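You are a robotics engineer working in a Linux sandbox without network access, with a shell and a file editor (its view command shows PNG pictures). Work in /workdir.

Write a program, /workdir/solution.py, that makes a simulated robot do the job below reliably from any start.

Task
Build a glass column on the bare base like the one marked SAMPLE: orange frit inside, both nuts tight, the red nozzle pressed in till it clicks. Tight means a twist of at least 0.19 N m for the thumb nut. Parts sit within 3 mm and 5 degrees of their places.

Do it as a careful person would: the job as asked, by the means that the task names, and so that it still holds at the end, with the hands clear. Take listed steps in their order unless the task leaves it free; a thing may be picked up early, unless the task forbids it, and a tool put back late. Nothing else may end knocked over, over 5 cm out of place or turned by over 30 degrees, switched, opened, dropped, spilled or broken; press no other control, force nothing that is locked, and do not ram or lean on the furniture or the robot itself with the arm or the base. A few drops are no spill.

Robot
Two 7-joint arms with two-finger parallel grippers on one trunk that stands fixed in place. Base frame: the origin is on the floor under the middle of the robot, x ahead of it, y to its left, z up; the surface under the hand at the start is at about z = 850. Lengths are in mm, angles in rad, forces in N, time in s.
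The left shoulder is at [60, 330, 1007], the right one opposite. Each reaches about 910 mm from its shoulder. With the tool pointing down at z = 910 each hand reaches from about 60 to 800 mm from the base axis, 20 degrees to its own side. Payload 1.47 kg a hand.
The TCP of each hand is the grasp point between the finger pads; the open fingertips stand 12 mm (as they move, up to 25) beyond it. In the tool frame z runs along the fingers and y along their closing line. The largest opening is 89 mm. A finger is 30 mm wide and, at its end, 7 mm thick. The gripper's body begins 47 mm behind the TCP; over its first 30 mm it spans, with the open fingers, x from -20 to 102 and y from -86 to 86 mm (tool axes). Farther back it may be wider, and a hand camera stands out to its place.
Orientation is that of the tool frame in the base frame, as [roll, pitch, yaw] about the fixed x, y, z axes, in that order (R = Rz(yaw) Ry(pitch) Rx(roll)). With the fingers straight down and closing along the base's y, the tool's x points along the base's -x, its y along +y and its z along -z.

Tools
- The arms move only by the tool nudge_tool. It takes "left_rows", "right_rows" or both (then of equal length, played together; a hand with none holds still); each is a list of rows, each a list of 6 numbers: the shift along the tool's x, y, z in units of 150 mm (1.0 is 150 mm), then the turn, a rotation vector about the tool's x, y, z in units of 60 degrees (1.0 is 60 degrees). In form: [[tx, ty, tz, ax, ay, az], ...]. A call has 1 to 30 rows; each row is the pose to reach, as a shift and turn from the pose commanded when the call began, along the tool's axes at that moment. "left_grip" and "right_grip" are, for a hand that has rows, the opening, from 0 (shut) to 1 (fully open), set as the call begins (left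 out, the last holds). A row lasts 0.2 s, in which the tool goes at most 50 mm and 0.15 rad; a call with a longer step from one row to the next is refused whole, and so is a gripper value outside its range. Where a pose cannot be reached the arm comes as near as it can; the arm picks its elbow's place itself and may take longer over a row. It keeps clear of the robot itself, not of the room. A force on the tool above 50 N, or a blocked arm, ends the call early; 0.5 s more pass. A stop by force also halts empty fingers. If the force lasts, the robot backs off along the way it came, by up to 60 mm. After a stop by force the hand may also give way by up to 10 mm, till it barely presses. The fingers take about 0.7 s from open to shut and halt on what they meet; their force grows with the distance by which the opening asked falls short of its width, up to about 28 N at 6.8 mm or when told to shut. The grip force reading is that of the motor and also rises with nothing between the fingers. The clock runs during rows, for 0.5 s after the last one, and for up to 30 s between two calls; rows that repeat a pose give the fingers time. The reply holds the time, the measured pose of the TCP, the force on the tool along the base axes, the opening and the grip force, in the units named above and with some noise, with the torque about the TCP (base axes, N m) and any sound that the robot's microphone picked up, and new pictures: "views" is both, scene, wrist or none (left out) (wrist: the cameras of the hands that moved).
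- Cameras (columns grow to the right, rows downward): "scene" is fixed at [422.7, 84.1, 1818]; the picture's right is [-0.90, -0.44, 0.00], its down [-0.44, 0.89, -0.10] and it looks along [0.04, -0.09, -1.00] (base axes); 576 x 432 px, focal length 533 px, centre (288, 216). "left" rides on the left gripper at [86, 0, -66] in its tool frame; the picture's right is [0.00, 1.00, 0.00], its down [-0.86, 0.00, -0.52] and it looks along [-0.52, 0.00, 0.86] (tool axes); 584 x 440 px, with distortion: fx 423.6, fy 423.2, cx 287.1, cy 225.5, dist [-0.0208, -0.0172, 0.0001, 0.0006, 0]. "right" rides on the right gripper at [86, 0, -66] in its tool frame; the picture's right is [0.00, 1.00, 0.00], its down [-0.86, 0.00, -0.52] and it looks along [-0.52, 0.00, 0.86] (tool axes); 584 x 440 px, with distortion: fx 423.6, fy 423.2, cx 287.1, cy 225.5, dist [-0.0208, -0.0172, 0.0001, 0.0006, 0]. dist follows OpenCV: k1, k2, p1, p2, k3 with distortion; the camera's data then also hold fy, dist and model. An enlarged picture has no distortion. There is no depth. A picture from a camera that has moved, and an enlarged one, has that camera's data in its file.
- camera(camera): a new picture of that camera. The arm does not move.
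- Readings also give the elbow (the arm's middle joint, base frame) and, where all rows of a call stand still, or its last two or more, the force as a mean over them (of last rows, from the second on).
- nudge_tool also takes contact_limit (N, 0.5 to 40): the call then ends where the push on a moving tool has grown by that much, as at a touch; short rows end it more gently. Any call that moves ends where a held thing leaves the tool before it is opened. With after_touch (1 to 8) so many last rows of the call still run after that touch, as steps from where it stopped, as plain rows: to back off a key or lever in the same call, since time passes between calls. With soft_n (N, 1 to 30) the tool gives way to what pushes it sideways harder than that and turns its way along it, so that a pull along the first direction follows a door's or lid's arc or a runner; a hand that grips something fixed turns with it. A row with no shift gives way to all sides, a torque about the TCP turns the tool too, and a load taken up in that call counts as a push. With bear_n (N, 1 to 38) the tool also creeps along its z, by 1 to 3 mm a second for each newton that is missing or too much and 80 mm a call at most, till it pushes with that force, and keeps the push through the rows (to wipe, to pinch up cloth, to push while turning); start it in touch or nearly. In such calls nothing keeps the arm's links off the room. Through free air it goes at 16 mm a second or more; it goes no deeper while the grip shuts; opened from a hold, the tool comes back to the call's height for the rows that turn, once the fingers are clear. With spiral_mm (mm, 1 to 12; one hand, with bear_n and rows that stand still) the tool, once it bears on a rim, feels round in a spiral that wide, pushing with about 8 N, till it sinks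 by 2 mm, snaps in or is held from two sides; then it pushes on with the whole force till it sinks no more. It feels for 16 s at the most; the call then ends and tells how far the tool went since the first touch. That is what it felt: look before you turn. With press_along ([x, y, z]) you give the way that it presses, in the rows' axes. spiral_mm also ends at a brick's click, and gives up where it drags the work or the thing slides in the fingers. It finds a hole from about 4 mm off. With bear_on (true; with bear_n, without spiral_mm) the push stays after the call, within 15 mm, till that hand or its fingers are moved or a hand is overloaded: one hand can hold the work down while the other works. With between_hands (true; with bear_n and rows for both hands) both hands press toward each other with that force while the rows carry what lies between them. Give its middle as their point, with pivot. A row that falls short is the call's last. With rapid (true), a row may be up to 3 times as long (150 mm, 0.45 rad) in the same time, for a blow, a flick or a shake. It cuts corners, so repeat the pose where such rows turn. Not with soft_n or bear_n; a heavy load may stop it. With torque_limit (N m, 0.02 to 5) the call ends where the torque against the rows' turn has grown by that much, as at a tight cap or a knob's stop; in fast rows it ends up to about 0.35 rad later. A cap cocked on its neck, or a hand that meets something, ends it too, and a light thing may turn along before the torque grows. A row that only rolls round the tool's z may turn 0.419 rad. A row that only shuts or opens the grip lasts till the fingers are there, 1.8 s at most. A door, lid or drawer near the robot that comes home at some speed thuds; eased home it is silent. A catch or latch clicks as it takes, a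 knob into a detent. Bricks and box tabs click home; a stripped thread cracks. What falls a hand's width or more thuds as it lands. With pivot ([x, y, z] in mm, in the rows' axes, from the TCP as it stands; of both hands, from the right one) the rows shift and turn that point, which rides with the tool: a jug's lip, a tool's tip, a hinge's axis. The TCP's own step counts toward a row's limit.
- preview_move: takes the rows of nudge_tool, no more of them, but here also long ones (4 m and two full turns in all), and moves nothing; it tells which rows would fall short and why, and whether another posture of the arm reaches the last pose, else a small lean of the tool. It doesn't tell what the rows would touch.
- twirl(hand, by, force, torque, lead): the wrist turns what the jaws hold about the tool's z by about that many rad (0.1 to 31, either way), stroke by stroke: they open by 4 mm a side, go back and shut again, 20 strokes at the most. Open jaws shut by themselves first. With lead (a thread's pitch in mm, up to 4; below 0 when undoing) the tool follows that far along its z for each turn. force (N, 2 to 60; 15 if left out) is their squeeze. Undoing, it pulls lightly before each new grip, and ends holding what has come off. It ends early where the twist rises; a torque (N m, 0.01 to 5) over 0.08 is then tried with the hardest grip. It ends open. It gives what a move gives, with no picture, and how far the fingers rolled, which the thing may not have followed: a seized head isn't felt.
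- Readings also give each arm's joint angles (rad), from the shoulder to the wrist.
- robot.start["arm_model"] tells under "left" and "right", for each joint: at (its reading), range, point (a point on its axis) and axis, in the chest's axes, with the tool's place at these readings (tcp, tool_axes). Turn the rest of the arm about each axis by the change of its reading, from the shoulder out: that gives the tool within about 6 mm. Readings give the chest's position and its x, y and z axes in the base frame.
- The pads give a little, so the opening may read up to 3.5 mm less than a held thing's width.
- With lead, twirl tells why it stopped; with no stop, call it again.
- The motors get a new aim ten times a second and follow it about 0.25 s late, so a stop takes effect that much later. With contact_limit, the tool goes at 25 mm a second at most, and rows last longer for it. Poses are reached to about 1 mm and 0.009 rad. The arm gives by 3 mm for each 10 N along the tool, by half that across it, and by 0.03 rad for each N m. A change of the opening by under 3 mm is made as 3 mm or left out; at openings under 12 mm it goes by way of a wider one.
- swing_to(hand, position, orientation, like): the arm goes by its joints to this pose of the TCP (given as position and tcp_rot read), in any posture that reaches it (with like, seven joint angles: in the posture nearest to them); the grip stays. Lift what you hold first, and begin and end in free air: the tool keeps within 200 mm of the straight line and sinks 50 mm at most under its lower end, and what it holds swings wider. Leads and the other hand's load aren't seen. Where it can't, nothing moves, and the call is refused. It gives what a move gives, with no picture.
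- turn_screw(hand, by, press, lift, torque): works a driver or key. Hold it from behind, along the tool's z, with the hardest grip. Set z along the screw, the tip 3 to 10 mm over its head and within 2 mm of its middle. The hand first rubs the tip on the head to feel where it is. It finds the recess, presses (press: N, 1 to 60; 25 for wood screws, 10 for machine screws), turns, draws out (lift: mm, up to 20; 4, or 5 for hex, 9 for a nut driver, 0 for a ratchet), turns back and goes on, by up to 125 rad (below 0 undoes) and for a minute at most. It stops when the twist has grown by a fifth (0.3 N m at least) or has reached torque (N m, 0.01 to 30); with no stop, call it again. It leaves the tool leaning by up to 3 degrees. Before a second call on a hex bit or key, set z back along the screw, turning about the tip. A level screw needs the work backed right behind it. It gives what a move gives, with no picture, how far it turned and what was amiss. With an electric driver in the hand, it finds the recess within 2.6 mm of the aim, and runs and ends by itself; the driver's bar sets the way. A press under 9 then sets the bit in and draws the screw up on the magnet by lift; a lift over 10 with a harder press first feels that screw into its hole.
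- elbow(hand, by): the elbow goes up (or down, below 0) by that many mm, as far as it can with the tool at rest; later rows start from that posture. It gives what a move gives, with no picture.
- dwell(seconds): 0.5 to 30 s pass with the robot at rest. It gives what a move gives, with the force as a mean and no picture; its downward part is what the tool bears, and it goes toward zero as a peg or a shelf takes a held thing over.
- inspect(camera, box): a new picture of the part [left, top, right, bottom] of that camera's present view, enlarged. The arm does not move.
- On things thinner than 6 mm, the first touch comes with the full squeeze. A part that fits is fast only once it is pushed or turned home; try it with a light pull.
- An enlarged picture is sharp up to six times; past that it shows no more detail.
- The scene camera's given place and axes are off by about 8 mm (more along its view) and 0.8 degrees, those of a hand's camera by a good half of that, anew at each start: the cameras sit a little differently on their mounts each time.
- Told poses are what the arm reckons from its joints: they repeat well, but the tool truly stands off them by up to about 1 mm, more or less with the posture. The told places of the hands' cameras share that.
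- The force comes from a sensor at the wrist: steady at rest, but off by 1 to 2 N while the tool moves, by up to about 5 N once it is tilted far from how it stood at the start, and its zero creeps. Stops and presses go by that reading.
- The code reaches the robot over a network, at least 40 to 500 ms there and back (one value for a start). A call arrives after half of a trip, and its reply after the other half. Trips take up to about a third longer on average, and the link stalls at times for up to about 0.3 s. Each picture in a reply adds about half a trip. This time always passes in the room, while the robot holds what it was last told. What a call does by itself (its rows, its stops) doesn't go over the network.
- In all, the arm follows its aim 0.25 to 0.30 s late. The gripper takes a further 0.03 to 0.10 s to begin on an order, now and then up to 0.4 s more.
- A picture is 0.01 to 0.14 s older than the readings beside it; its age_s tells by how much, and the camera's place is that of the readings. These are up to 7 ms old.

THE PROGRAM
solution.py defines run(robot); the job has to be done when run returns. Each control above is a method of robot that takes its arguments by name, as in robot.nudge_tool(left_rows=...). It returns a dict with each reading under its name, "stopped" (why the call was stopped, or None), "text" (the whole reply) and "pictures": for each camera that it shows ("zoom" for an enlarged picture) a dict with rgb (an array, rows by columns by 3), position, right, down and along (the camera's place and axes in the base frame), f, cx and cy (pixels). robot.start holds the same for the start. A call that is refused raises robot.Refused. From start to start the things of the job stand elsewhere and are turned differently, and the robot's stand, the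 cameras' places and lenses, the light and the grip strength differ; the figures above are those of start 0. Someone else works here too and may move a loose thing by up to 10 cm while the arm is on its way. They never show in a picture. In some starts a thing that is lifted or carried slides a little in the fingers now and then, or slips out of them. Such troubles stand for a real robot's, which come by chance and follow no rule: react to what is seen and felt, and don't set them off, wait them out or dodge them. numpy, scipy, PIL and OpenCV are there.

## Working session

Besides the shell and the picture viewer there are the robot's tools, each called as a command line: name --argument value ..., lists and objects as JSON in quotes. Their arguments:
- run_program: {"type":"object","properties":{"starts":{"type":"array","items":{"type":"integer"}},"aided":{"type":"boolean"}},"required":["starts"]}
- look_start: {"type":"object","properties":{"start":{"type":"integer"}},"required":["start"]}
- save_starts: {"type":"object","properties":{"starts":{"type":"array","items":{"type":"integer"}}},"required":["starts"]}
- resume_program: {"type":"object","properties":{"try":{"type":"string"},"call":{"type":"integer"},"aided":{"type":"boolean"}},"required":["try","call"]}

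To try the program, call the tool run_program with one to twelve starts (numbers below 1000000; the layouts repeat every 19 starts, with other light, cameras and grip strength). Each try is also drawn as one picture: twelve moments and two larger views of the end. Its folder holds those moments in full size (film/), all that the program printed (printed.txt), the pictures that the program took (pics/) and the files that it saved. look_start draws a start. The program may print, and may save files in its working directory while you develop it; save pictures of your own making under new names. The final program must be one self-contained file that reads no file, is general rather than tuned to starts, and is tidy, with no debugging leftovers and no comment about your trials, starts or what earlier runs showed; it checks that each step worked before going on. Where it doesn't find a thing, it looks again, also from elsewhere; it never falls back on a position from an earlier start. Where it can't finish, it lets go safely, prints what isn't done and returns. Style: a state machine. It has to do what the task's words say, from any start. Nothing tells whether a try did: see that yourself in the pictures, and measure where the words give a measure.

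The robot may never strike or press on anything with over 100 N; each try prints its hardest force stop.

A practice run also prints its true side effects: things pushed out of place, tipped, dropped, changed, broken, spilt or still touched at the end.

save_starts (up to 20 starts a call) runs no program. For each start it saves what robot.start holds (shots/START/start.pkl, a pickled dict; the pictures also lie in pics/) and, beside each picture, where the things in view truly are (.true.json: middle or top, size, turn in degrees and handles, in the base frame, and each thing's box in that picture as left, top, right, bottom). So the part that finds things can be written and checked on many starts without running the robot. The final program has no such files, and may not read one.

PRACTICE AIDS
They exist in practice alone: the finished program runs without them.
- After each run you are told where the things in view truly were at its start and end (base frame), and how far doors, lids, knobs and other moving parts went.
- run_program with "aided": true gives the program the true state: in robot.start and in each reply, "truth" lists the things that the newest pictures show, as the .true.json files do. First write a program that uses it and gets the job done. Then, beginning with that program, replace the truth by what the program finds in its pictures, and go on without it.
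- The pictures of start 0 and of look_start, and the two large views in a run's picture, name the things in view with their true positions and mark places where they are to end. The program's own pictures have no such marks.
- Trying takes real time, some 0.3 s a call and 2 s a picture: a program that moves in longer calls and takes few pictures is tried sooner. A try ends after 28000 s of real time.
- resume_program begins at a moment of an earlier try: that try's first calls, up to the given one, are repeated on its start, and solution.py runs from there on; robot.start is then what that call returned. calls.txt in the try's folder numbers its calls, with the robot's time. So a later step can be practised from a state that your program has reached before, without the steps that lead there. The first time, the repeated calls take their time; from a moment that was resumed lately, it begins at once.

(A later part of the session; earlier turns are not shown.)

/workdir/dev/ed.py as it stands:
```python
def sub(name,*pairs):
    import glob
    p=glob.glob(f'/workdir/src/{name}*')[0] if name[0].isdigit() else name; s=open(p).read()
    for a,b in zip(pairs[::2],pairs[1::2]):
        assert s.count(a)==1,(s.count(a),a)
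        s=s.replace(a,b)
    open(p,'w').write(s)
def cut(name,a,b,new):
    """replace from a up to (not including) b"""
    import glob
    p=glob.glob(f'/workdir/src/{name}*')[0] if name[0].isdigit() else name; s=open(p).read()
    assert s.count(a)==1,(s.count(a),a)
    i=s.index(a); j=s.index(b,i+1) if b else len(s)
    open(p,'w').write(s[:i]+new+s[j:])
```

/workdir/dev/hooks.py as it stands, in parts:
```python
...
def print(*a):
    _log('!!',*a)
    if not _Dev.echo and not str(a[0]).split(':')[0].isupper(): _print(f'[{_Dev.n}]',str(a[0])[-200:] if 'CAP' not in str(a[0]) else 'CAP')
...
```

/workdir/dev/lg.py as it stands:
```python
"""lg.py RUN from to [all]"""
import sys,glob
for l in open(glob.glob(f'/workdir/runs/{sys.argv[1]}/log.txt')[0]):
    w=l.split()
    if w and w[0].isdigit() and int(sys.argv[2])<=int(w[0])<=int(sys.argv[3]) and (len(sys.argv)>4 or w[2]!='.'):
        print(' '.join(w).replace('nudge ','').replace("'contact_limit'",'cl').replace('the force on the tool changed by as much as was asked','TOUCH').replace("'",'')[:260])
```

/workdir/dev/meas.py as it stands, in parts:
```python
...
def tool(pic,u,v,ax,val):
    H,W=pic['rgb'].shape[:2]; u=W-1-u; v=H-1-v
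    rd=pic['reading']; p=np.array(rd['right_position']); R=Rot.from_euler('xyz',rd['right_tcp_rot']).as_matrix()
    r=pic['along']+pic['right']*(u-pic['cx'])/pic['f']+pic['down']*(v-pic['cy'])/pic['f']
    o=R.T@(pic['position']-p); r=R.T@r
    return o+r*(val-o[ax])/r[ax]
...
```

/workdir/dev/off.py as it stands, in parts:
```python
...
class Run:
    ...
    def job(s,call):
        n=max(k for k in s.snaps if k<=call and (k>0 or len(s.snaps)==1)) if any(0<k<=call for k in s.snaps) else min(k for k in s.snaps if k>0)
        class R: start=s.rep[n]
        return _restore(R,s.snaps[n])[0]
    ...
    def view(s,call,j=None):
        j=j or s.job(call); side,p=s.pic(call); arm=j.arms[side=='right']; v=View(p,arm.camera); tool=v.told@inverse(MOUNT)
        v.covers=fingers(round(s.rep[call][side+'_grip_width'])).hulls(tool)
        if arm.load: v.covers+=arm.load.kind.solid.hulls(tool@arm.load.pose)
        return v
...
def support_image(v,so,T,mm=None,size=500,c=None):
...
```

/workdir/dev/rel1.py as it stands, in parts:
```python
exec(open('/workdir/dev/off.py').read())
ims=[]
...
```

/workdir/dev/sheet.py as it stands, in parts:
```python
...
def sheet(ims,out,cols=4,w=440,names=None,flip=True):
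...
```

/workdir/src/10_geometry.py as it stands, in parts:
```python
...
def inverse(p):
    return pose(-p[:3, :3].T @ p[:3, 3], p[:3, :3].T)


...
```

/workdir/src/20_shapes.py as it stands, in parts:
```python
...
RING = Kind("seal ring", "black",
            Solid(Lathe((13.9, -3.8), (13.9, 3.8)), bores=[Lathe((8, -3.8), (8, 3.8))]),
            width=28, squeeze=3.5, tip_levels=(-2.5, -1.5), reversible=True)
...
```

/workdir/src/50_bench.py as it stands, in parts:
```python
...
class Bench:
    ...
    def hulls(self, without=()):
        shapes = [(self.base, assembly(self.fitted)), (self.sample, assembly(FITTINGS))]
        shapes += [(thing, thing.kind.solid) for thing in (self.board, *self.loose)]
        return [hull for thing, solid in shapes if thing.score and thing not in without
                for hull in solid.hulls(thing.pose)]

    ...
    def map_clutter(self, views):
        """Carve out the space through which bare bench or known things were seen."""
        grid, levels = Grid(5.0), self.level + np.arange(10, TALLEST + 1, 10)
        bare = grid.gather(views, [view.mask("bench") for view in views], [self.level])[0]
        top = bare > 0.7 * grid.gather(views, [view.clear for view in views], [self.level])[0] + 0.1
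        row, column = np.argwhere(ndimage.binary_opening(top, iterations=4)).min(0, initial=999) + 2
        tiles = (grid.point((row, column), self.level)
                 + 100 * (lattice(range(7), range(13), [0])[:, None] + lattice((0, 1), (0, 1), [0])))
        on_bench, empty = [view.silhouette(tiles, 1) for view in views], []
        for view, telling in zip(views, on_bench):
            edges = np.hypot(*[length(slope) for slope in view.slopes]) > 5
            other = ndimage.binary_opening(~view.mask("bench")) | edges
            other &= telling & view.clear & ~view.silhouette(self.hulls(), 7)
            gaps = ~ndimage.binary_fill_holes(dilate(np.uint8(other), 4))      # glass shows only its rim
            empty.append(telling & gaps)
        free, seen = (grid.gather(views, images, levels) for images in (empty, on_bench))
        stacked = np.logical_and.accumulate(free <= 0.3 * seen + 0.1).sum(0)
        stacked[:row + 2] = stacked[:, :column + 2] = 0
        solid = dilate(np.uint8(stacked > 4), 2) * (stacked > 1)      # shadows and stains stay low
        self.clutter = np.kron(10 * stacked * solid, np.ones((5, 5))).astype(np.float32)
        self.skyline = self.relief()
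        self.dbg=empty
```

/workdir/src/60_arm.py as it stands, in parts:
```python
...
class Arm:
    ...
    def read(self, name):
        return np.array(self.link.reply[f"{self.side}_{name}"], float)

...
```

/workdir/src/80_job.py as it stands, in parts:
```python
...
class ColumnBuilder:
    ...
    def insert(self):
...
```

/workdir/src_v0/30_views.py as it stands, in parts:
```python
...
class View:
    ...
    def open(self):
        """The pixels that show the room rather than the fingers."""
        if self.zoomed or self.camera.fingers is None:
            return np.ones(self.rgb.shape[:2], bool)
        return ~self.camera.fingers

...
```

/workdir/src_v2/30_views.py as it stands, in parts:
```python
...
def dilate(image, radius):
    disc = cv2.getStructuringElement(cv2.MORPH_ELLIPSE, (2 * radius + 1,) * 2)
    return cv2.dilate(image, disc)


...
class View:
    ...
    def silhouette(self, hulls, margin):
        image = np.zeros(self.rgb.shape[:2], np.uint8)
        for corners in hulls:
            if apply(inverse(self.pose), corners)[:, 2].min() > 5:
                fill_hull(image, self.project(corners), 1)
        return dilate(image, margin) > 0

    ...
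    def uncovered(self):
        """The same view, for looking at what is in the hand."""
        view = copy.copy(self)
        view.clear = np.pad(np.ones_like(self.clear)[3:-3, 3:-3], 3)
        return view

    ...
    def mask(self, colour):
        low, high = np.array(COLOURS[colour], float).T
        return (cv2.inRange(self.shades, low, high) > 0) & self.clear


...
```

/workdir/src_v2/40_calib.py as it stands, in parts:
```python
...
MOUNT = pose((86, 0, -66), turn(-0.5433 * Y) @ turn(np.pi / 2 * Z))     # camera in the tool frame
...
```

View /workdir/v/a.png

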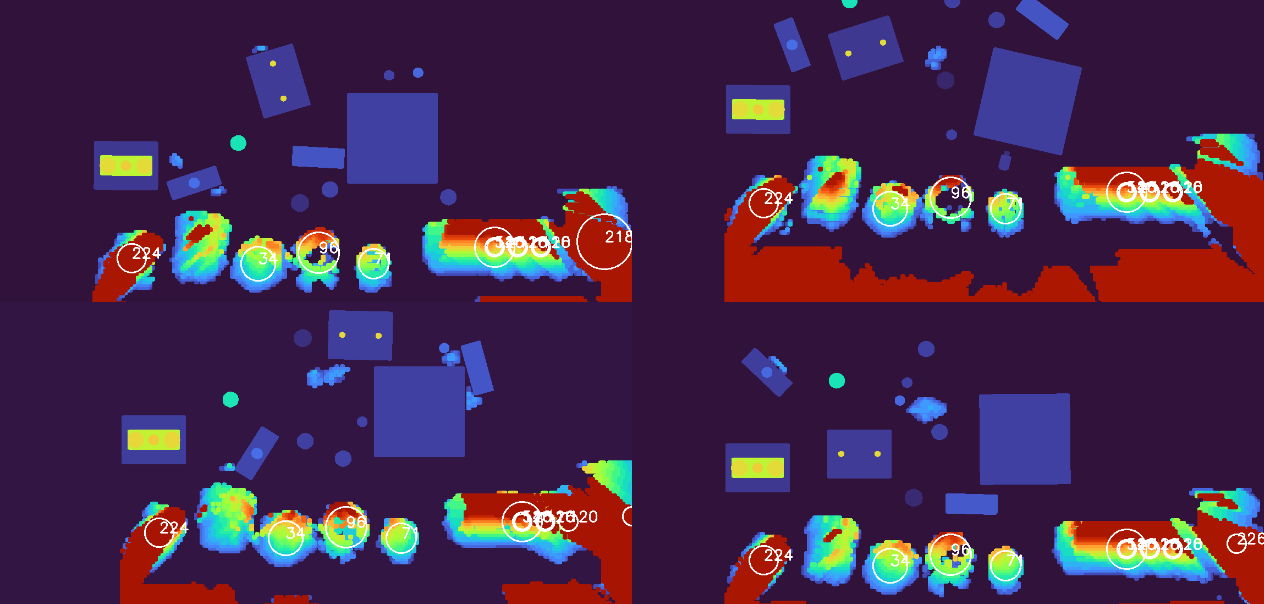

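View /workdir/v/b.png

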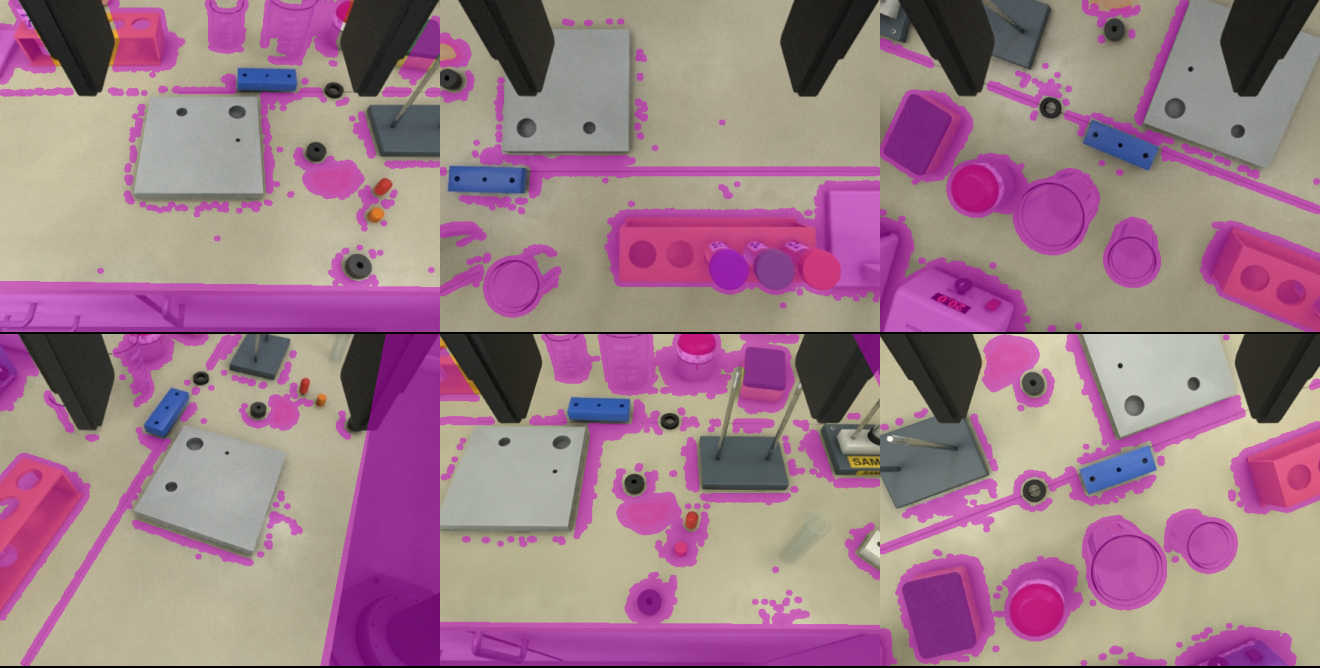

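```bash
cd /workdir && python3 - <<'EOF'
import sys; sys.path.insert(0,'/workdir/dev')
from ed import *
sub('50','''            other = ndimage.binary_opening(~view.mask("bench")) | edges
            other &= telling & view.clear & ~view.silhouette(self.hulls(), 7)
            gaps = ~ndimage.binary_fill_holes(dilate(np.uint8(other), 4))      # glass shows only its rim
            empty.append(telling & gaps)
''','''            known = view.silhouette(self.hulls(), 7)
            other = (ndimage.binary_opening(~view.mask("bench")) | edges) & telling & view.clear & ~known
            other = ndimage.binary_fill_holes(dilate(np.uint8(other), 4))       # glass shows only its rim
            empty.append(telling & (known | ~other))
''','''        self.dbg=empty
''','')
EOF
grep -h -E "  hand " runs/02[345]*/log.txt | wc -l
for f in runs/02[345]*/log.txt; do grep -E "  hand " $f | python3 -c "
import sys,re,numpy as np
for l in sys.stdin:
    v=[np.array(x.split(),float) for x in re.findall(r'\[([^\]]*)\]',l)]
    if len(v)>2 and (abs(v[1]).max()>2 or abs(v[2]).max()>1.8 or 'ring' in l): print('$f'[5:-8],' '.join(l.split())[:150])
"; done
```

```text
220
023_start3 52 146 hand outlet block [ 0.2 0.1 12.8] moved [-0.1 0. 0. ] pitch 0.0 s 0.67 err [-0.4 -2.2 0.2] ttilt 1
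023_start3 80 208 hand seal ring [-14.5 -0.1 24.5] moved [ 0. -0.1 0. ] pitch -0.1 s 0.70 err [-1.3 0.1 -2.7] ttilt 1
023_start3 84 216 hand seal ring [-14.5 -0.2 24.5] moved [-0. -0.1 -0. ] pitch 0.0 s 0.67 err [-1.3 -0. -3.9] ttilt 1
023_start3 87 226 hand seal ring [-14.5 -0.2 24.6] moved [-0. 0. 0.1] pitch -0.1 s 0.69 err [-1.3 0.2 -2.2] ttilt 1
023_start3 118 290 hand glass tube [-0. -0.2 40. ] moved [-0.2 -0.1 -0. ] pitch 0.1 s 0.47 err [-0.7 -2.4 -0.8] ttilt 0
023_start3 121 299 hand glass tube [ 0.1 -0. 39.9] moved [ 0.1 0.1 -0. ] pitch -0.5 s 0.47 err [-0.2 -2.2 -0.4] ttilt 0
023_start3 144 344 hand frit [-0.6 0. 23.1] moved [-0.5 0. 0.1] pitch 0.1 s 0.65 err [-0.2 -2.1 -0.6] ttilt 0
023_start3 148 350 hand frit [-0.8 0. 23.3] moved [-0.2 0. 0.2] pitch 0.1 s 0.62 err [-0.2 -2.3 -0.8] ttilt 0
023_start3 151 356 hand frit [-0.9 0. 23.4] moved [-0.1 0. 0.2] pitch -0.0 s 0.65 err [-0.7 -2.2 -0.9] ttilt 0
023_start3 177 402 hand inlet block [-0.4 0. 22.8] moved [-0.2 0. -0.4] pitch -1.4 s 0.80 err [-0. -2.1 0.2] ttilt 0
023_start3 181 409 hand inlet block [-0.4 0. 22.7] moved [ 0. 0. -0.] pitch -0.1 s 0.73 err [-0.3 -2.1 -0. ] ttilt 1
023_start3 184 414 hand inlet block [-0.5 0. 22.8] moved [-0.1 0. 0. ] pitch -0.0 s 0.72 err [-0.3 -2.4 -0.3] ttilt 1
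023_start3 208 470 hand thumb nut [-10.5 0. 20.4] moved [ 2. 0. -2.1] pitch -4.7 s 0.80 err [-1.1 1.4 3.4] ttilt 1
023_start3 212 478 hand thumb nut [-10.4 0. 20.4] moved [ 0.1 -0. -0. ] pitch 0.5 s 0.79 err [-1.8 1.2 3.9] ttilt 5
023_start3 213 480 hand thumb nut [-10.3 0. 20.3] moved [ 0.1 0. -0. ] pitch 0.2 s 0.74 err [-1.8 1.2 4. ] ttilt 5
023_start3 251 576 hand thumb nut [-10.4 -0. 20.2] moved [-0.1 -0. -0.1] pitch 0.2 s 0.76 err [-0.7 1.5 4. ] ttilt 4
023_start3 252 578 hand thumb nut [-10.4 -0. 20.2] moved [ 0. -0. -0.] pitch 0.0 s 0.75 err [-0.7 1.6 4. ] ttilt 4
023_start3 290 674 hand thumb nut [-10.6 -0.1 20.1] moved [-0.2 -0. -0.1] pitch -0.0 s 0.77 err [-1.3 0.7 4.4] ttilt 4
023_start3 291 675 hand thumb nut [-10.6 -0.1 20.1] moved [-0.1 -0. 0. ] pitch -0.1 s 0.78 err [-1.3 0.8 4.4] ttilt 4
023_start3 329 772 hand thumb nut [-10.8 -0. 20. ] moved [-0.2 0. -0.1] pitch -0.0 s 0.80 err [-0.6 0.7 4. ] ttilt 3
023_start3 332 777 hand thumb nut [-10.8 -0. 20.1] moved [ 0. -0. 0.1] pitch -0.1 s 0.78 err [-1. 1.1 3.8] ttilt 3
023_start9 85 241 hand seal ring [-13.9 -0.1 23.1] moved [-0.6 -0.1 -0.1] pitch -0.1 s 0.74 err [-1.2 -0.6 -1.1] ttilt 0
023_start9 89 250 hand seal ring [-14. -0.2 23.1] moved [-0.1 -0.1 0.1] pitch -0.2 s 0.72 err [-0.2 0.1 -0.5] ttilt 0
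023_start9 92 260 hand seal ring [-14. -0.2 23.2] moved [-0. -0.1 0.1] pitch -0.2 s 0.74 err [-1.5 -1. -0.2] ttilt 0
023_start9 94 266 hand seal ring [-14. -0.2 23.2] moved [-0. 0. 0.] pitch -0.2 s 0.72 err [-0.6 -0.6 -0.8] ttilt 0
023_start9 133 381 hand seal ring [-14.1 -0.2 23. ] moved [-0.1 -0. -0.2] pitch -0.1 s 0.71 err [-1.1 -0.2 -0.5] ttilt 0
023_start9 136 391 hand seal ring [-14.1 -0.2 23.1] moved [ 0. -0. 0.] pitch -0.1 s 0.75 err [-0.5 0.1 0.1] ttilt 1
023_start9 232 619 hand inlet block [-0.7 0. 24.1] moved [-0. -0. 0.1] pitch -0.0 s 0.74 err [-0.4 -1.9 -1. ] ttilt 0
024_start1 54 150 hand outlet block [ 0.1 -0.1 12.6] moved [-0.1 -0. -0.1] pitch -0.3 s 0.68 err [ 0.7 -1.7 -2. ] ttilt 0
024_start1 57 155 hand outlet block [ 0.1 -0.1 12.6] moved [ 0. 0. -0.] pitch -0.3 s 0.69 err [ 0.8 -1.9 -1.4] ttilt 0
024_start4 52 136 hand outlet block [ 0. -0.1 12.5] moved [ 0.4 -0. 0.5] pitch -0.1 s 0.11 err [-60.8 39.3 190.1] ttilt 90
024_start6 53 156 hand outlet block [-0. -0.1 18. ] moved [0.3 0. 6.1] pitch -0.5 s 0.68 err [ 1. 0.1 -0.3] ttilt 1
024_start6 82 229 hand seal ring [-16.9 -0.1 27.2] moved [-4.1 -0.1 4.1] pitch 0.1 s 0.72 err [ 0.8 -1.5 -5.2] ttilt 1
024_start6 86 237 hand seal ring [-17. -0.1 27. ] moved [-0.1 0. -0.1] pitch -0.1 s 0.66 err [ 0.3 -1.6 -4.8] ttilt 1
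024_start6 89 247 hand seal ring [-17.1 -0. 27. ] moved [-0.1 0. -0.1] pitch -0.0 s 0.71 err [ 0.6 -1.2 -4.8] ttilt 1
024_start6 208 512 hand thumb nut [-13.4 -0.1 25.6] moved [-2.6 -0.1 2.7] pitch -0.0 s 0.62 err [ 0.5 -0.4 -2.8] ttilt 1
024_start6 210 516 hand thumb nut [-24.3 -0.3 33.8] moved [-10.9 -0.3 8.2] pitch 11.9 s 0.30 err [-39. -13. 186.8] ttilt 0
024_start7 49 141 hand outlet block [-0.5 0. 12.2] moved [-0.1 0. -0.1] pitch -0.1 s 0.69 err [-1.1 -1.8 -2.9] ttilt 0
024_start7 53 149 hand outlet block [-0.8 0. 14.8] moved [-0.3 -0. 2.6] pitch -0.7 s 0.67 err [-0.6 -1.1 -1. ] ttilt 2
025_start1 85 223 hand seal ring [-13.3 -0. 22.1] moved [-0.4 -0. -0.5] pitch -0.3 s 0.74 err [ 2. -1.1 0.4] ttilt 2
025_start1 89 232 hand seal ring [-13.3 -0. 22.1] moved [ 0. -0. 0.] pitch -0.2 s 0.71 err [ 2. -1.6 -1.8] ttilt 2
025_start1 92 242 hand seal ring [-13.3 -0.1 22.1] moved [ 0. -0. 0.] pitch -0.2 s 0.69 err [ 1.5 -1.3 -0.1] ttilt 2
025_start12 150 402 hand seal ring [-11.7 -0.1 24.7] moved [ 0.1 -0.1 0.1] pitch -0.0 s 0.77 err [ 2.2 -0.3 -0.2] ttilt 0
025_start12 154 410 hand seal ring [-11.8 -0.1 24.7] moved [-0. -0. -0.] pitch 0.1 s 0.76 err [ 1.8 -0.3 0.1] ttilt 0
025_start12 158 422 hand seal ring [-11.8 -0.1 24.7] moved [-0. -0. 0.] pitch 0.1 s 0.71 err [ 1.7 -0.6 0.7] ttilt 0
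025_start12 162 428 hand seal ring [-11.8 -0.1 24.7] moved [-0. -0. 0.] pitch 0.0 s 0.76 err [ 2.1 -0.1 0.3] ttilt 0
025_start12 166 439 hand seal ring [-11.8 -0.1 24.7] moved [-0. -0. 0.] pitch 0.0 s 0.75 err [ 2.5 -0.1 0.3] ttilt 0
025_start12 170 446 hand seal ring [-11.8 -0.1 24.7] moved [-0. 0. 0.] pitch -0.1 s 0.76 err [ 2. -0.5 -0.1] ttilt 1
025_start12 174 458 hand seal ring [-11.8 -0.1 24.7] moved [0. 0. 0.] pitch -0.0 s 0.75 err [2.2 0. 0.8] ttilt 0
025_start12 178 464 hand seal ring [-11.9 -0.1 24.7] moved [-0. -0. -0.] pitch -0.0 s 0.77 err [ 2.5 -0.2 0.3] ttilt 0
025_start12 182 475 hand seal ring [-11.9 -0.1 24.7] moved [-0. 0. 0.] pitch -0.0 s 0.74 err [ 2.1 -0.3 -0.2] ttilt 0
025_start12 186 482 hand seal ring [-11.9 -0.1 24.8] moved [-0. 0. 0.] pitch -0.0 s 0.76 err [ 2.2 -0.5 -0.3] ttilt 1
025_start12 190 493 hand seal ring [-11.9 -0.1 24.8] moved [0. 0. 0.] pitch -0.0 s 0.76 err [ 2.3 -0.2 0.1] ttilt 1
025_start12 194 500 hand seal ring [-11.9 -0.1 24.8] moved [-0. -0. -0.] pitch -0.0 s 0.77 err [ 2.1 -0.7 0.4] ttilt 0
025_start12 198 511 hand seal ring [-11.9 -0.1 24.8] moved [0. 0. 0.] pitch -0.0 s 0.75 err [ 2. -0.7 0.3] ttilt 0
025_start12 202 518 hand seal ring [-11.9 -0.1 24.8] moved [-0. -0. 0.] pitch -0.0 s 0.77 err [ 2.3 0. -0. ] ttilt 1
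025_start12 206 529 hand seal ring [-11.9 -0.1 24.8] moved [0. 0. 0.] pitch -0.0 s 0.69 err [ 2.6 -0.9 0. ] ttilt 0
025_start12 210 536 hand seal ring [-11.9 -0.1 24.8] moved [-0. -0. 0.] pitch -0.0 s 0.77 err [ 2. -0.7 -0.2] ttilt 0
025_start12 214 547 hand seal ring [-12. -0.1 24.9] moved [-0. 0. 0.] pitch -0.0 s 0.70 err [ 1.8 -0.5 -0. ] ttilt 0
025_start12 218 553 hand seal ring [-12. -0.1 24.9] moved [-0. -0. 0.] pitch -0.0 s 0.76 err [ 1.6 -0.3 0.3] ttilt 1
025_start12 222 564 hand seal ring [-12. -0.1 24.9] moved [0. 0. 0.] pitch -0.1 s 0.76 err [ 1.9 -0.7 0.2] ttilt 0
025_start12 226 571 hand seal ring [-12. -0.1 24.9] moved [-0. -0. 0.] pitch -0.0 s 0.77 err [ 2.1 -0.2 0.3] ttilt 0
025_start12 230 584 hand seal ring [-12. -0.1 24.9] moved [0. 0. 0.] pitch 0.0 s 0.77 err [ 2.2 -0.4 -0. ] ttilt 0
025_start13 86 214 hand seal ring [-17.3 -0.3 26.1] moved [-2.9 -0.3 2.8] pitch 0.2 s 0.74 err [-0.3 1. -4.6] ttilt 1
025_start13 90 225 hand seal ring [-17.3 -0.4 26. ] moved [-0. -0.1 -0. ] pitch 0.2 s 0.67 err [-0.4 1.1 -4.8] ttilt 1
025_start13 93 235 hand seal ring [-17.3 -0.4 26.1] moved [ 0. -0. 0.] pitch 0.1 s 0.70 err [ 0.3 0.9 -5.4] ttilt 1
025_start14 227 602 hand outlet block [-0.3 -0. 14.7] moved [ 0.1 -0. 2.1] pitch -1.1 s 0.76 err [-0.8 -0.6 0.1] ttilt 0
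025_start17 65 166 hand seal ring [-17.1 -0. 27.9] moved [-5.9 -0. 4.7] pitch -5.5 s 0.67 err [-1.6 -4.5 -6.7] ttilt 0
025_start17 81 201 hand glass tube [-0.5 0.1 40.1] moved [0.1 0.1 0.1] pitch 0.8 s 0.59 err [-2.2 0.4 -1.5] ttilt 0
025_start3 64 175 hand seal ring [-13.6 -0. 26.2] moved [-2.1 -0. 1.8] pitch -0.9 s 0.64 err [-2.7 1.7 -2.8] ttilt 0
025_start3 76 204 hand glass tube [ 0.2 -0. 39.6] moved [ 0.2 -0. 0.2] pitch -0.1 s 0.52 err [-2.7 0.7 -1.1] ttilt 0
025_start3 89 237 hand frit [ 0.1 0. 23.7] moved [-0.1 0. -0. ] pitch 0.2 s 0.66 err [-0.2 -2. -0.7] ttilt 0
025_start3 195 501 hand outlet block [ 8.2 0. 13.4] moved [ 0.1 -0. -0. ] pitch -0.1 s 0.58 err [-0.7 -2.5 -0.5] ttilt 1
025_start3 214 544 hand outlet block [ 0.3 0. 16.6] moved [-0.1 0. -0.1] pitch -0.0 s 0.63 err [ 0.2 -2.2 -0.5] ttilt 0
025_start3 218 554 hand outlet block [ 0.3 0. 16.5] moved [-0. -0. -0.] pitch -0.0 s 0.62 err [-0.1 -2.5 -0.1] ttilt 0
025_start3 221 558 hand outlet block [ 0.3 0. 16.5] moved [ 0. -0. -0.] pitch 0.0 s 0.62 err [-0.3 -2.3 0.3] ttilt 0
025_start4 88 208 hand seal ring [-16.8 0.2 25.6] moved [-2.8 0.2 2.7] pitch -0.1 s 0.76 err [ 1.9 -0.6 -3.9] ttilt 0
025_start4 92 217 hand seal ring [-16.9 0.2 25.5] moved [-0. 0. -0.1] pitch -0.0 s 0.75 err [ 1.9 -1.3 -3.5] ttilt 1
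025_start4 95 226 hand seal ring [-16.4 0.3 26. ] moved [0.4 0. 0.4] pitch 0.3 s 0.70 err [ 1.9 -0.6 -2.7] ttilt 1
025_start4 174 383 hand inlet block [-0.1 0. 29.8] moved [-0.1 0. -0.1] pitch -0.3 s 0.76 err [-0.7 -1.9 0.2] ttilt 1
025_start4 208 452 hand thumb nut [ 0.4 0.1 21.9] moved [0. 0. 0.] pitch -0.1 s 0.54 err [ 0.2 -2.1 0.7] ttilt 0
025_start4 211 456 hand thumb nut [ 0.4 0.1 21.9] moved [-0. 0. -0.] pitch -0.1 s 0.53 err [-0.4 -2.1 0.6] ttilt 1
025_start4 453 1104 hand nozzle [10. 0. 28.9] moved [-2. 0. 1.8] pitch 0.2 s 0.69 err [-2.2 -3.3 -0.5] ttilt 0
025_start4 455 1107 hand nozzle [-1. 0.2 27.9] moved [-11. 0.2 -0.9] pitch -24.0 s 0.27 err [-15. -20.9 196.5] ttilt 0
025_start7 91 266 hand outlet block [-0.4 -0.1 12.4] moved [-0.2 -0.1 -0.2] pitch -1.1 s 0.69 err [-0.3 -0.5 -2.6] ttilt 0
025_start7 95 277 hand outlet block [-0.4 -0. 12.4] moved [-0. 0. 0.] pitch -0.2 s 0.67 err [ 0.3 -1.1 -2.9] ttilt 3
025_start7 98 282 hand outlet block [-0.4 -0. 12.4] moved [-0. -0. 0.] pitch -0.0 s 0.66 err [-0.5 -1.2 -3.1] ttilt 1
025_start7 121 339 hand seal ring [-17.1 0.1 25.9] moved [-3.8 0.1 3.2] pitch 0.4 s 0.76 err [ 0.5 -0.7 -8.7] ttilt 1
025_start7 125 349 hand seal ring [-17.1 0. 25.8] moved [-0. -0. -0.] pitch 0.3 s 0.73 err [ 0.7 0.6 -9. ] ttilt 2
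025_start7 128 359 hand seal ring [-17. 0.1 26. ] moved [0.1 0. 0.1] pitch 0.5 s 0.73 err [ 0. -0.5 -8.8] ttilt 1
025_start7 232 651 hand seal ring [-14.3 -0.3 24.7] moved [ 0.2 -0.3 4.2] pitch 12.0 s 0.47 err [ 1. -6. -8.1] ttilt 10
025_start7 236 658 hand seal ring [-6.3 -0.2 15.8] moved [ 8. 0.1 -8.9] pitch -5.7 s 0.68 err [0.7 0.1 1.1] ttilt 7
025_start7 239 668 hand seal ring [-6.4 -0.2 15.7] moved [-0.1 0. -0.1] pitch 0.5 s 0.74 err [0.6 0.8 0.9] ttilt 5
025_start7 241 673 hand seal ring [-6.4 -0.2 15.7] moved [ 0. 0. -0.] pitch 0.4 s 0.74 err [0.4 0.1 0.8] ttilt 4
025_start7 247 686 hand seal ring [ 2.5 -0.1 23.6] moved [8.9 0. 7.9] pitch -18.0 s 0.15 err [-95.7 104.3 257. ] ttilt 90
025_start7 293 807 hand seal ring [-18.4 -0. 25.4] moved [-4.6 -0. 4. ] pitch 0.9 s 0.66 err [-4. -1.7 -2.3] ttilt 90
025_start7 297 818 hand seal ring [-18.3 -0.1 25.5] moved [ 0.1 -0. 0.1] pitch 0.2 s 0.65 err [ 1.7 -1.7 -3.2] ttilt 179
025_start7 298 820 hand seal ring [-17.3 -0.1 24.5] moved [ 1. -0. -1.] pitch -0.4 s 0.69 err [ 1.6 -0.9 -1.9] ttilt 179
025_start7 338 934 hand seal ring [-17. -0.1 26.6] moved [0.3 0. 2.2] pitch 6.1 s 0.73 err [ 1.6 -0.1 -1.5] ttilt 174
025_start7 339 936 hand seal ring [-16.9 -0.1 26.6] moved [0. 0. 0.] pitch 0.0 s 0.72 err [ 1.6 -0.1 -1.4] ttilt 174
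025_start7 380 1053 hand seal ring [-16.3 -0.1 27.3] moved [ 0.6 -0. 0.6] pitch 0.7 s 0.69 err [ 1.1 0.5 -0.2] ttilt 177
025_start7 381 1054 hand seal ring [-16.3 -0.1 27.3] moved [0. 0. 0.] pitch 0.5 s 0.70 err [ 2.2 0.4 -0.2] ttilt 177
025_start7 421 1167 hand seal ring [-15.3 -0.1 28.3] moved [1. 0. 1.] pitch 0.5 s 0.63 err [1.8 1.4 1.2] ttilt 174
025_start7 422 1169 hand seal ring [-15.3 -0. 28.4] moved [0. 0. 0.] pitch 0.4 s 0.64 err [1.7 1.3 1.3] ttilt 174
025_start7 462 1284 hand seal ring [-20. -0.1 33.4] moved [-4.7 -0. 5. ] pitch 5.4 s 0.72 err [ 2.1 -0.5 -3. ] ttilt 177
025_start7 465 1294 hand seal ring [-20.1 -0.1 33.3] moved [-0.1 -0. -0.1] pitch -0.6 s 0.72 err [ 2.4 -0.3 -3.6] ttilt 176
025_start7 467 1299 hand seal ring [-20.4 -0.1 33. ] moved [-0.3 -0. -0.3] pitch -0.7 s 0.63 err [ 2. 0.3 -3.3] ttilt 172
025_start7 482 1337 hand seal ring [-10.3 0. 39.9] moved [10.1 0.2 6.9] pitch -24.0 s 0.24 err [-78.9 -4.2 162.8] ttilt 180
025_start9 63 193 hand seal ring [-14. -0.1 22.7] moved [-0. -0.1 -0. ] pitch -0.3 s 0.74 err [-1.9 -1.2 0.1] ttilt 0
025_start9 151 422 hand nozzle [-2.1 -0.1 22.9] moved [-2. -0.1 1.1] pitch 0.0 s 0.63 err [-2.4 -0.2 -1.4] ttilt 0
```

```bash
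cd /workdir && for f in runs/025*/log.txt; do echo -n "${f:9:7} "; grep -m1 -o "level [0-9.]*" $f | tr '\n' ' '; grep -E "  (part|base|check) " $f | python3 -c "
import sys,re,numpy as np
E={}
for l in sys.stdin:
    m=re.findall(r'err \[([^\]]*)\]',l)
    if m:
        e=np.array(m[0].split(),float)
        if abs(e).max()<8: E.setdefault(l.split()[2],[]).append(e)
print(*[f'{k} {np.mean(v,0).round(1)} sd {np.std(v,0).round(1)}' for k,v in E.items()])
"; done; python3 dev/lg.py 025_start7 108 136 a | cut -c1-170
cat > /tmp/r1.py <<'EOF'
exec(open('/workdir/dev/off.py').read())
ims=[]
for name,n in (('025_start7',121),('025_start13',86),('025_start12',150)):
    r=Run(name); j=r.job(n); v=r.view(n,j); tool=v.told@inverse(MOUNT); T=tool@j.arm.load.pose
    ims.append(support_image(v.uncovered(),RING.solid,T,mm=24)); print(r.rep[n][j.arm.side+'_grip_width'],r.rep[n][j.arm.side+'_grasp_force'])
sheet(ims,'v/a.png',3,500)
EOF
python3 /tmp/r1.py
```

```text
start1/ level 850.2 base [ 1.8 -0.5 -0.3] sd [0.3 0.4 0.4] part [ 1.1 -1.1 -1.5] sd [0.3 0.5 1.2] check [ 1.6 -1.  -1.4] sd [0.6 0.5 0.5]
start12 level 849.9 base [ 1.2  0.  -0.3] sd [1.1 1.  0.4] part [ 1.1  0.4 -0.5] sd [1.1 0.4 0.5] check [ 0.4  0.7 -0.4] sd [0. 0. 0.]
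start13 level 849.8 base [-0.2  0.7 -0.5] sd [0.2 0.5 0.2] part [ 1.3 -0.1 -0.3] sd [0.9 0.5 0.4] check [-0.1  0.5 -0.3] sd [0.1 0.1 0.4]
start14 level 848.6 base [ 0.1 -1.4 -1. ] sd [0.3 0.2 0.3] part [-0.8 -0.1 -0.6] sd [0.6 0.8 0.7] check [-0.9 -1.2 -1.5] sd [0. 0. 0.]
start17 level 849.7 base [-1.  -0.1 -0.8] sd [0.3 0.5 0.3] part [-0.8  0.1 -0. ] sd [0.4 0.5 0.6]
start3/ level 849.2 base [-0.7 -2.4 -0.6] sd [0.4 0.5 0.4] part [-0.7 -0.9 -0.1] sd [0.7 1.5 0.5] check [ 0.  -2.8 -0.2] sd [0. 0. 0.]
start4/ level 851.1 base [ 0.5 -0.9  0.6] sd [0.7 0.6 0.5] part [ 0.3 -1.2  0.6] sd [0.7 0.9 0.9] check [ 0.5 -1.2  0.5] sd [0.7 0.6 0.4]
start6/ level 850.8 base [1.7 0.3 0.5] sd [0.3 0.4 0.3] part [ 0.5 -1.5  0.3] sd [0.2 0.8 0.5] check [1.5 0.8 0.2] sd [0. 0. 0.]
start7/ level 848.2 base [ 0.6 -0.1 -1.7] sd [1.6 0.8 0.7] part [ 0.3 -0.6 -2.3] sd [1.3 1.  1.5] check [ 0.3  0.7 -2.6] sd [1.1 0.1 1.2]
start9/ level 848.8 base [-0.2 -1.8 -1.2] sd [0.2 0.2 0.2] part [-0.4 -0.6 -0.6] sd [0.6 0.5 0.5]
108 311 . r 1 {right_grip: 1.0} p [520.8, -76.1, 1064.0] F [0.1, 0.1, 0.0] Mz -0.01 w 88.7 0.1
109 312 . r 1 {views: wrist} p [520.8, -76.1, 1064.0] F [0.1, 0.1, 0.2] Mz 0.0 w 88.7 0.1
110 315 . r 8 p [527.5, -149.1, 1068.3] F [0.1, 0.0, 0.0] Mz 0.0 w 88.7 0.1
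111 316 . r 1 {views: wrist} p [527.4, -149.1, 1068.1] F [0.1, 0.2, -0.1] Mz -0.02 w 88.7 0.0
111 316 base 2 base [ 625.2 -104.4 855.2] tilt 0.0 s 0.43 yaw -81.9 err [ 0.2 0.6 -1.8] ttilt 0
111 316 check outlet block [ 624.2 -104.4 878.6] tilt 0.0 s 0.53 off [-0.1 -1. 0.4] err [-0.8 0.6 -1.4] ttilt 0
111 316 PLAN 1
111 316 plan right seal ring direct pitch 50 [-13.5 0. 22.7]
111 316 PICK 1
112 321 . r 15 p [421.5, 2.9, 1043.1] F [0.4, 0.1, -0.1] Mz 0.01 w 88.7 0.0
113 322 . r 1 {right_grip: 0.47} p [421.6, 3.0, 1043.4] F [0.4, 0.1, 0.1] Mz 0.01 w 41.6 0.1
114 323 . r 1 {views: wrist} p [421.6, 3.0, 1043.4] F [0.2, 0.2, 0.0] Mz -0.01 w 41.6 0.1
114 323 part seal ring [431.4 6.6 851.7] tilt 0.0 s 0.87 raw 0.87 err [ 0.4 -0.4 -2.3] ttilt 0
115 330 . r 14 {cl: 5} p [422.6, 4.5, 912.6] F [0.2, 0.4, 0.1] Mz -0.04 w 41.6 0.1
116 331 . r 1 {views: wrist} p [422.7, 4.1, 912.7] F [0.0, 0.0, 0.1] Mz -0.01 w 41.6 0.0
116 331 part seal ring [431.4 6.4 850.5] tilt 0.0 s 0.86 raw 0.86 err [ 0.4 -0.6 -3.5] ttilt 0
117 333 . r 3 {cl: 5} p [423.2, 3.4, 887.1] F [0.0, 0.1, -0.1] Mz -0.01 w 41.6 0.2
118 335 . r 7 {cl: 3.0} p [423.0, 3.0, 876.5] F [0.2, 0.4, -0.1] Mz -0.03 w 41.6 0.0
119 336 . r 1 {right_grip: 0.28} p [422.9, 3.2, 876.5] F [0.2, 0.0, 0.2] Mz 0.01 w 26.0 3.0
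120 338 . r 4 {cl: 5} p [423.1, 2.8, 911.3] F [0.1, 0.1, 0.0] Mz -0.02 w 26.0 3.0
121 339 . r 1 {views: wrist} p [423.2, 2.9, 911.3] F [0.3, 0.2, 0.0] Mz -0.02 w 26.0 2.5
121 339 hand seal ring [-17.1 0.1 25.9] moved [-3.8 0.1 3.2] pitch 0.4 s 0.76 err [ 0.5 -0.7 -8.7] ttilt 1
121 339 PLAN 1
121 339 plan right seal ring direct pitch 50 [-17.1 0.1 25.9]
121 339 INSERT 1
122 345 . r 20 p [609.3, -60.9, 1058.5] F [0.0, 0.1, 0.0] Mz -0.02 w 26.0 2.6
123 346 . r 1 {views: wrist} p [609.3, -60.9, 1058.4] F [0.2, 0.1, 0.1] Mz -0.01 w 26.0 3.2
124 348 . r 8 p [622.7, -148.9, 1056.6] F [0.2, 0.6, 0.0] Mz -0.06 w 26.0 2.8
125 349 . r 1 {views: wrist} p [622.8, -149.0, 1057.0] F [0.2, 0.1, -0.1] Mz -0.02 w 26.0 3.1
125 349 hand seal ring [-17.1 0. 25.8] moved [-0. -0. -0.] pitch 0.3 s 0.73 err [ 0.7 0.6 -9. ] ttilt 2
125 349 base 2 base [ 625. -104.9 855.1] tilt 0.0 s 0.51 yaw -81.9 err [-0. 0.1 -1.9] ttilt 0
126 352 . r 8 p [615.7, -105.3, 1058.5] F [0.0, 0.1, 0.1] Mz 0.0 w 26.0 3.2
127 358 . r 12 {cl: 5} p [616.2, -105.7, 939.1] F [0.2, 0.4, 0.0] Mz -0.03 w 26.0 3.5
128 359 . r 1 {views: wrist} p [616.0, -105.9, 939.0] F [0.2, 0.1, 0.1] Mz -0.01 w 26.0 3.4
128 359 hand seal ring [-17. 0.1 26. ] moved [0.1 0. 0.1] pitch 0.5 s 0.73 err [ 0. -0.5 -8.8] ttilt 1
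128 359 base 3 base [ 624.8 -104.7 854.8] tilt 0.0 s 0.46 yaw -81.8 err [-0.2 0.3 -2.2] ttilt 0
129 361 . r 1 {cl: 5} p [616.5, -104.8, 932.4] F [0.3, 0.2, 0.2] Mz -0.01 w 26.0 2.4
130 362 . r 1 {cl: 5} p [616.4, -105.1, 932.3] F [0.2, 0.2, 0.1] Mz -0.01 w 26.0 3.0
131 363 . r 1 {cl: 5} p [616.4, -104.9, 932.5] F [0.0, 0.1, 0.0] Mz -0.01 w 26.0 3.4
132 365 . r 6 {cl: 3.0} p [615.5, -104.8, 923.7] F [0.2, 0.1, 0.1] Mz -0.01 w 26.0 2.8
133 368 . r 8 {cl: 4} p [615.8, -105.3, 918.7] F [0.5, 0.1, 0.4] Mz -0.01 w 26.0 2.4 row 7 (right hand): TOUCH
134 369 . r 1 {right_grip: 0.36} p [615.9, -104.4, 918.7] F [0.1, -0.3, 0.0] Mz 0.02 w 31.5 0.2
135 371 . r 4 {cl: 5} p [615.5, -104.9, 953.9] F [0.5, 0.3, 0.2] Mz -0.01 w 31.5 0.1
136 374 . r 9 p [615.1, -104.1, 1052.9] F [0.3, 0.3, 0.0] Mz -0.03 w 31.5 0.0
136 374 CHECK 1
26.0 2.5
25.2 2.4
25.2 1.4
```

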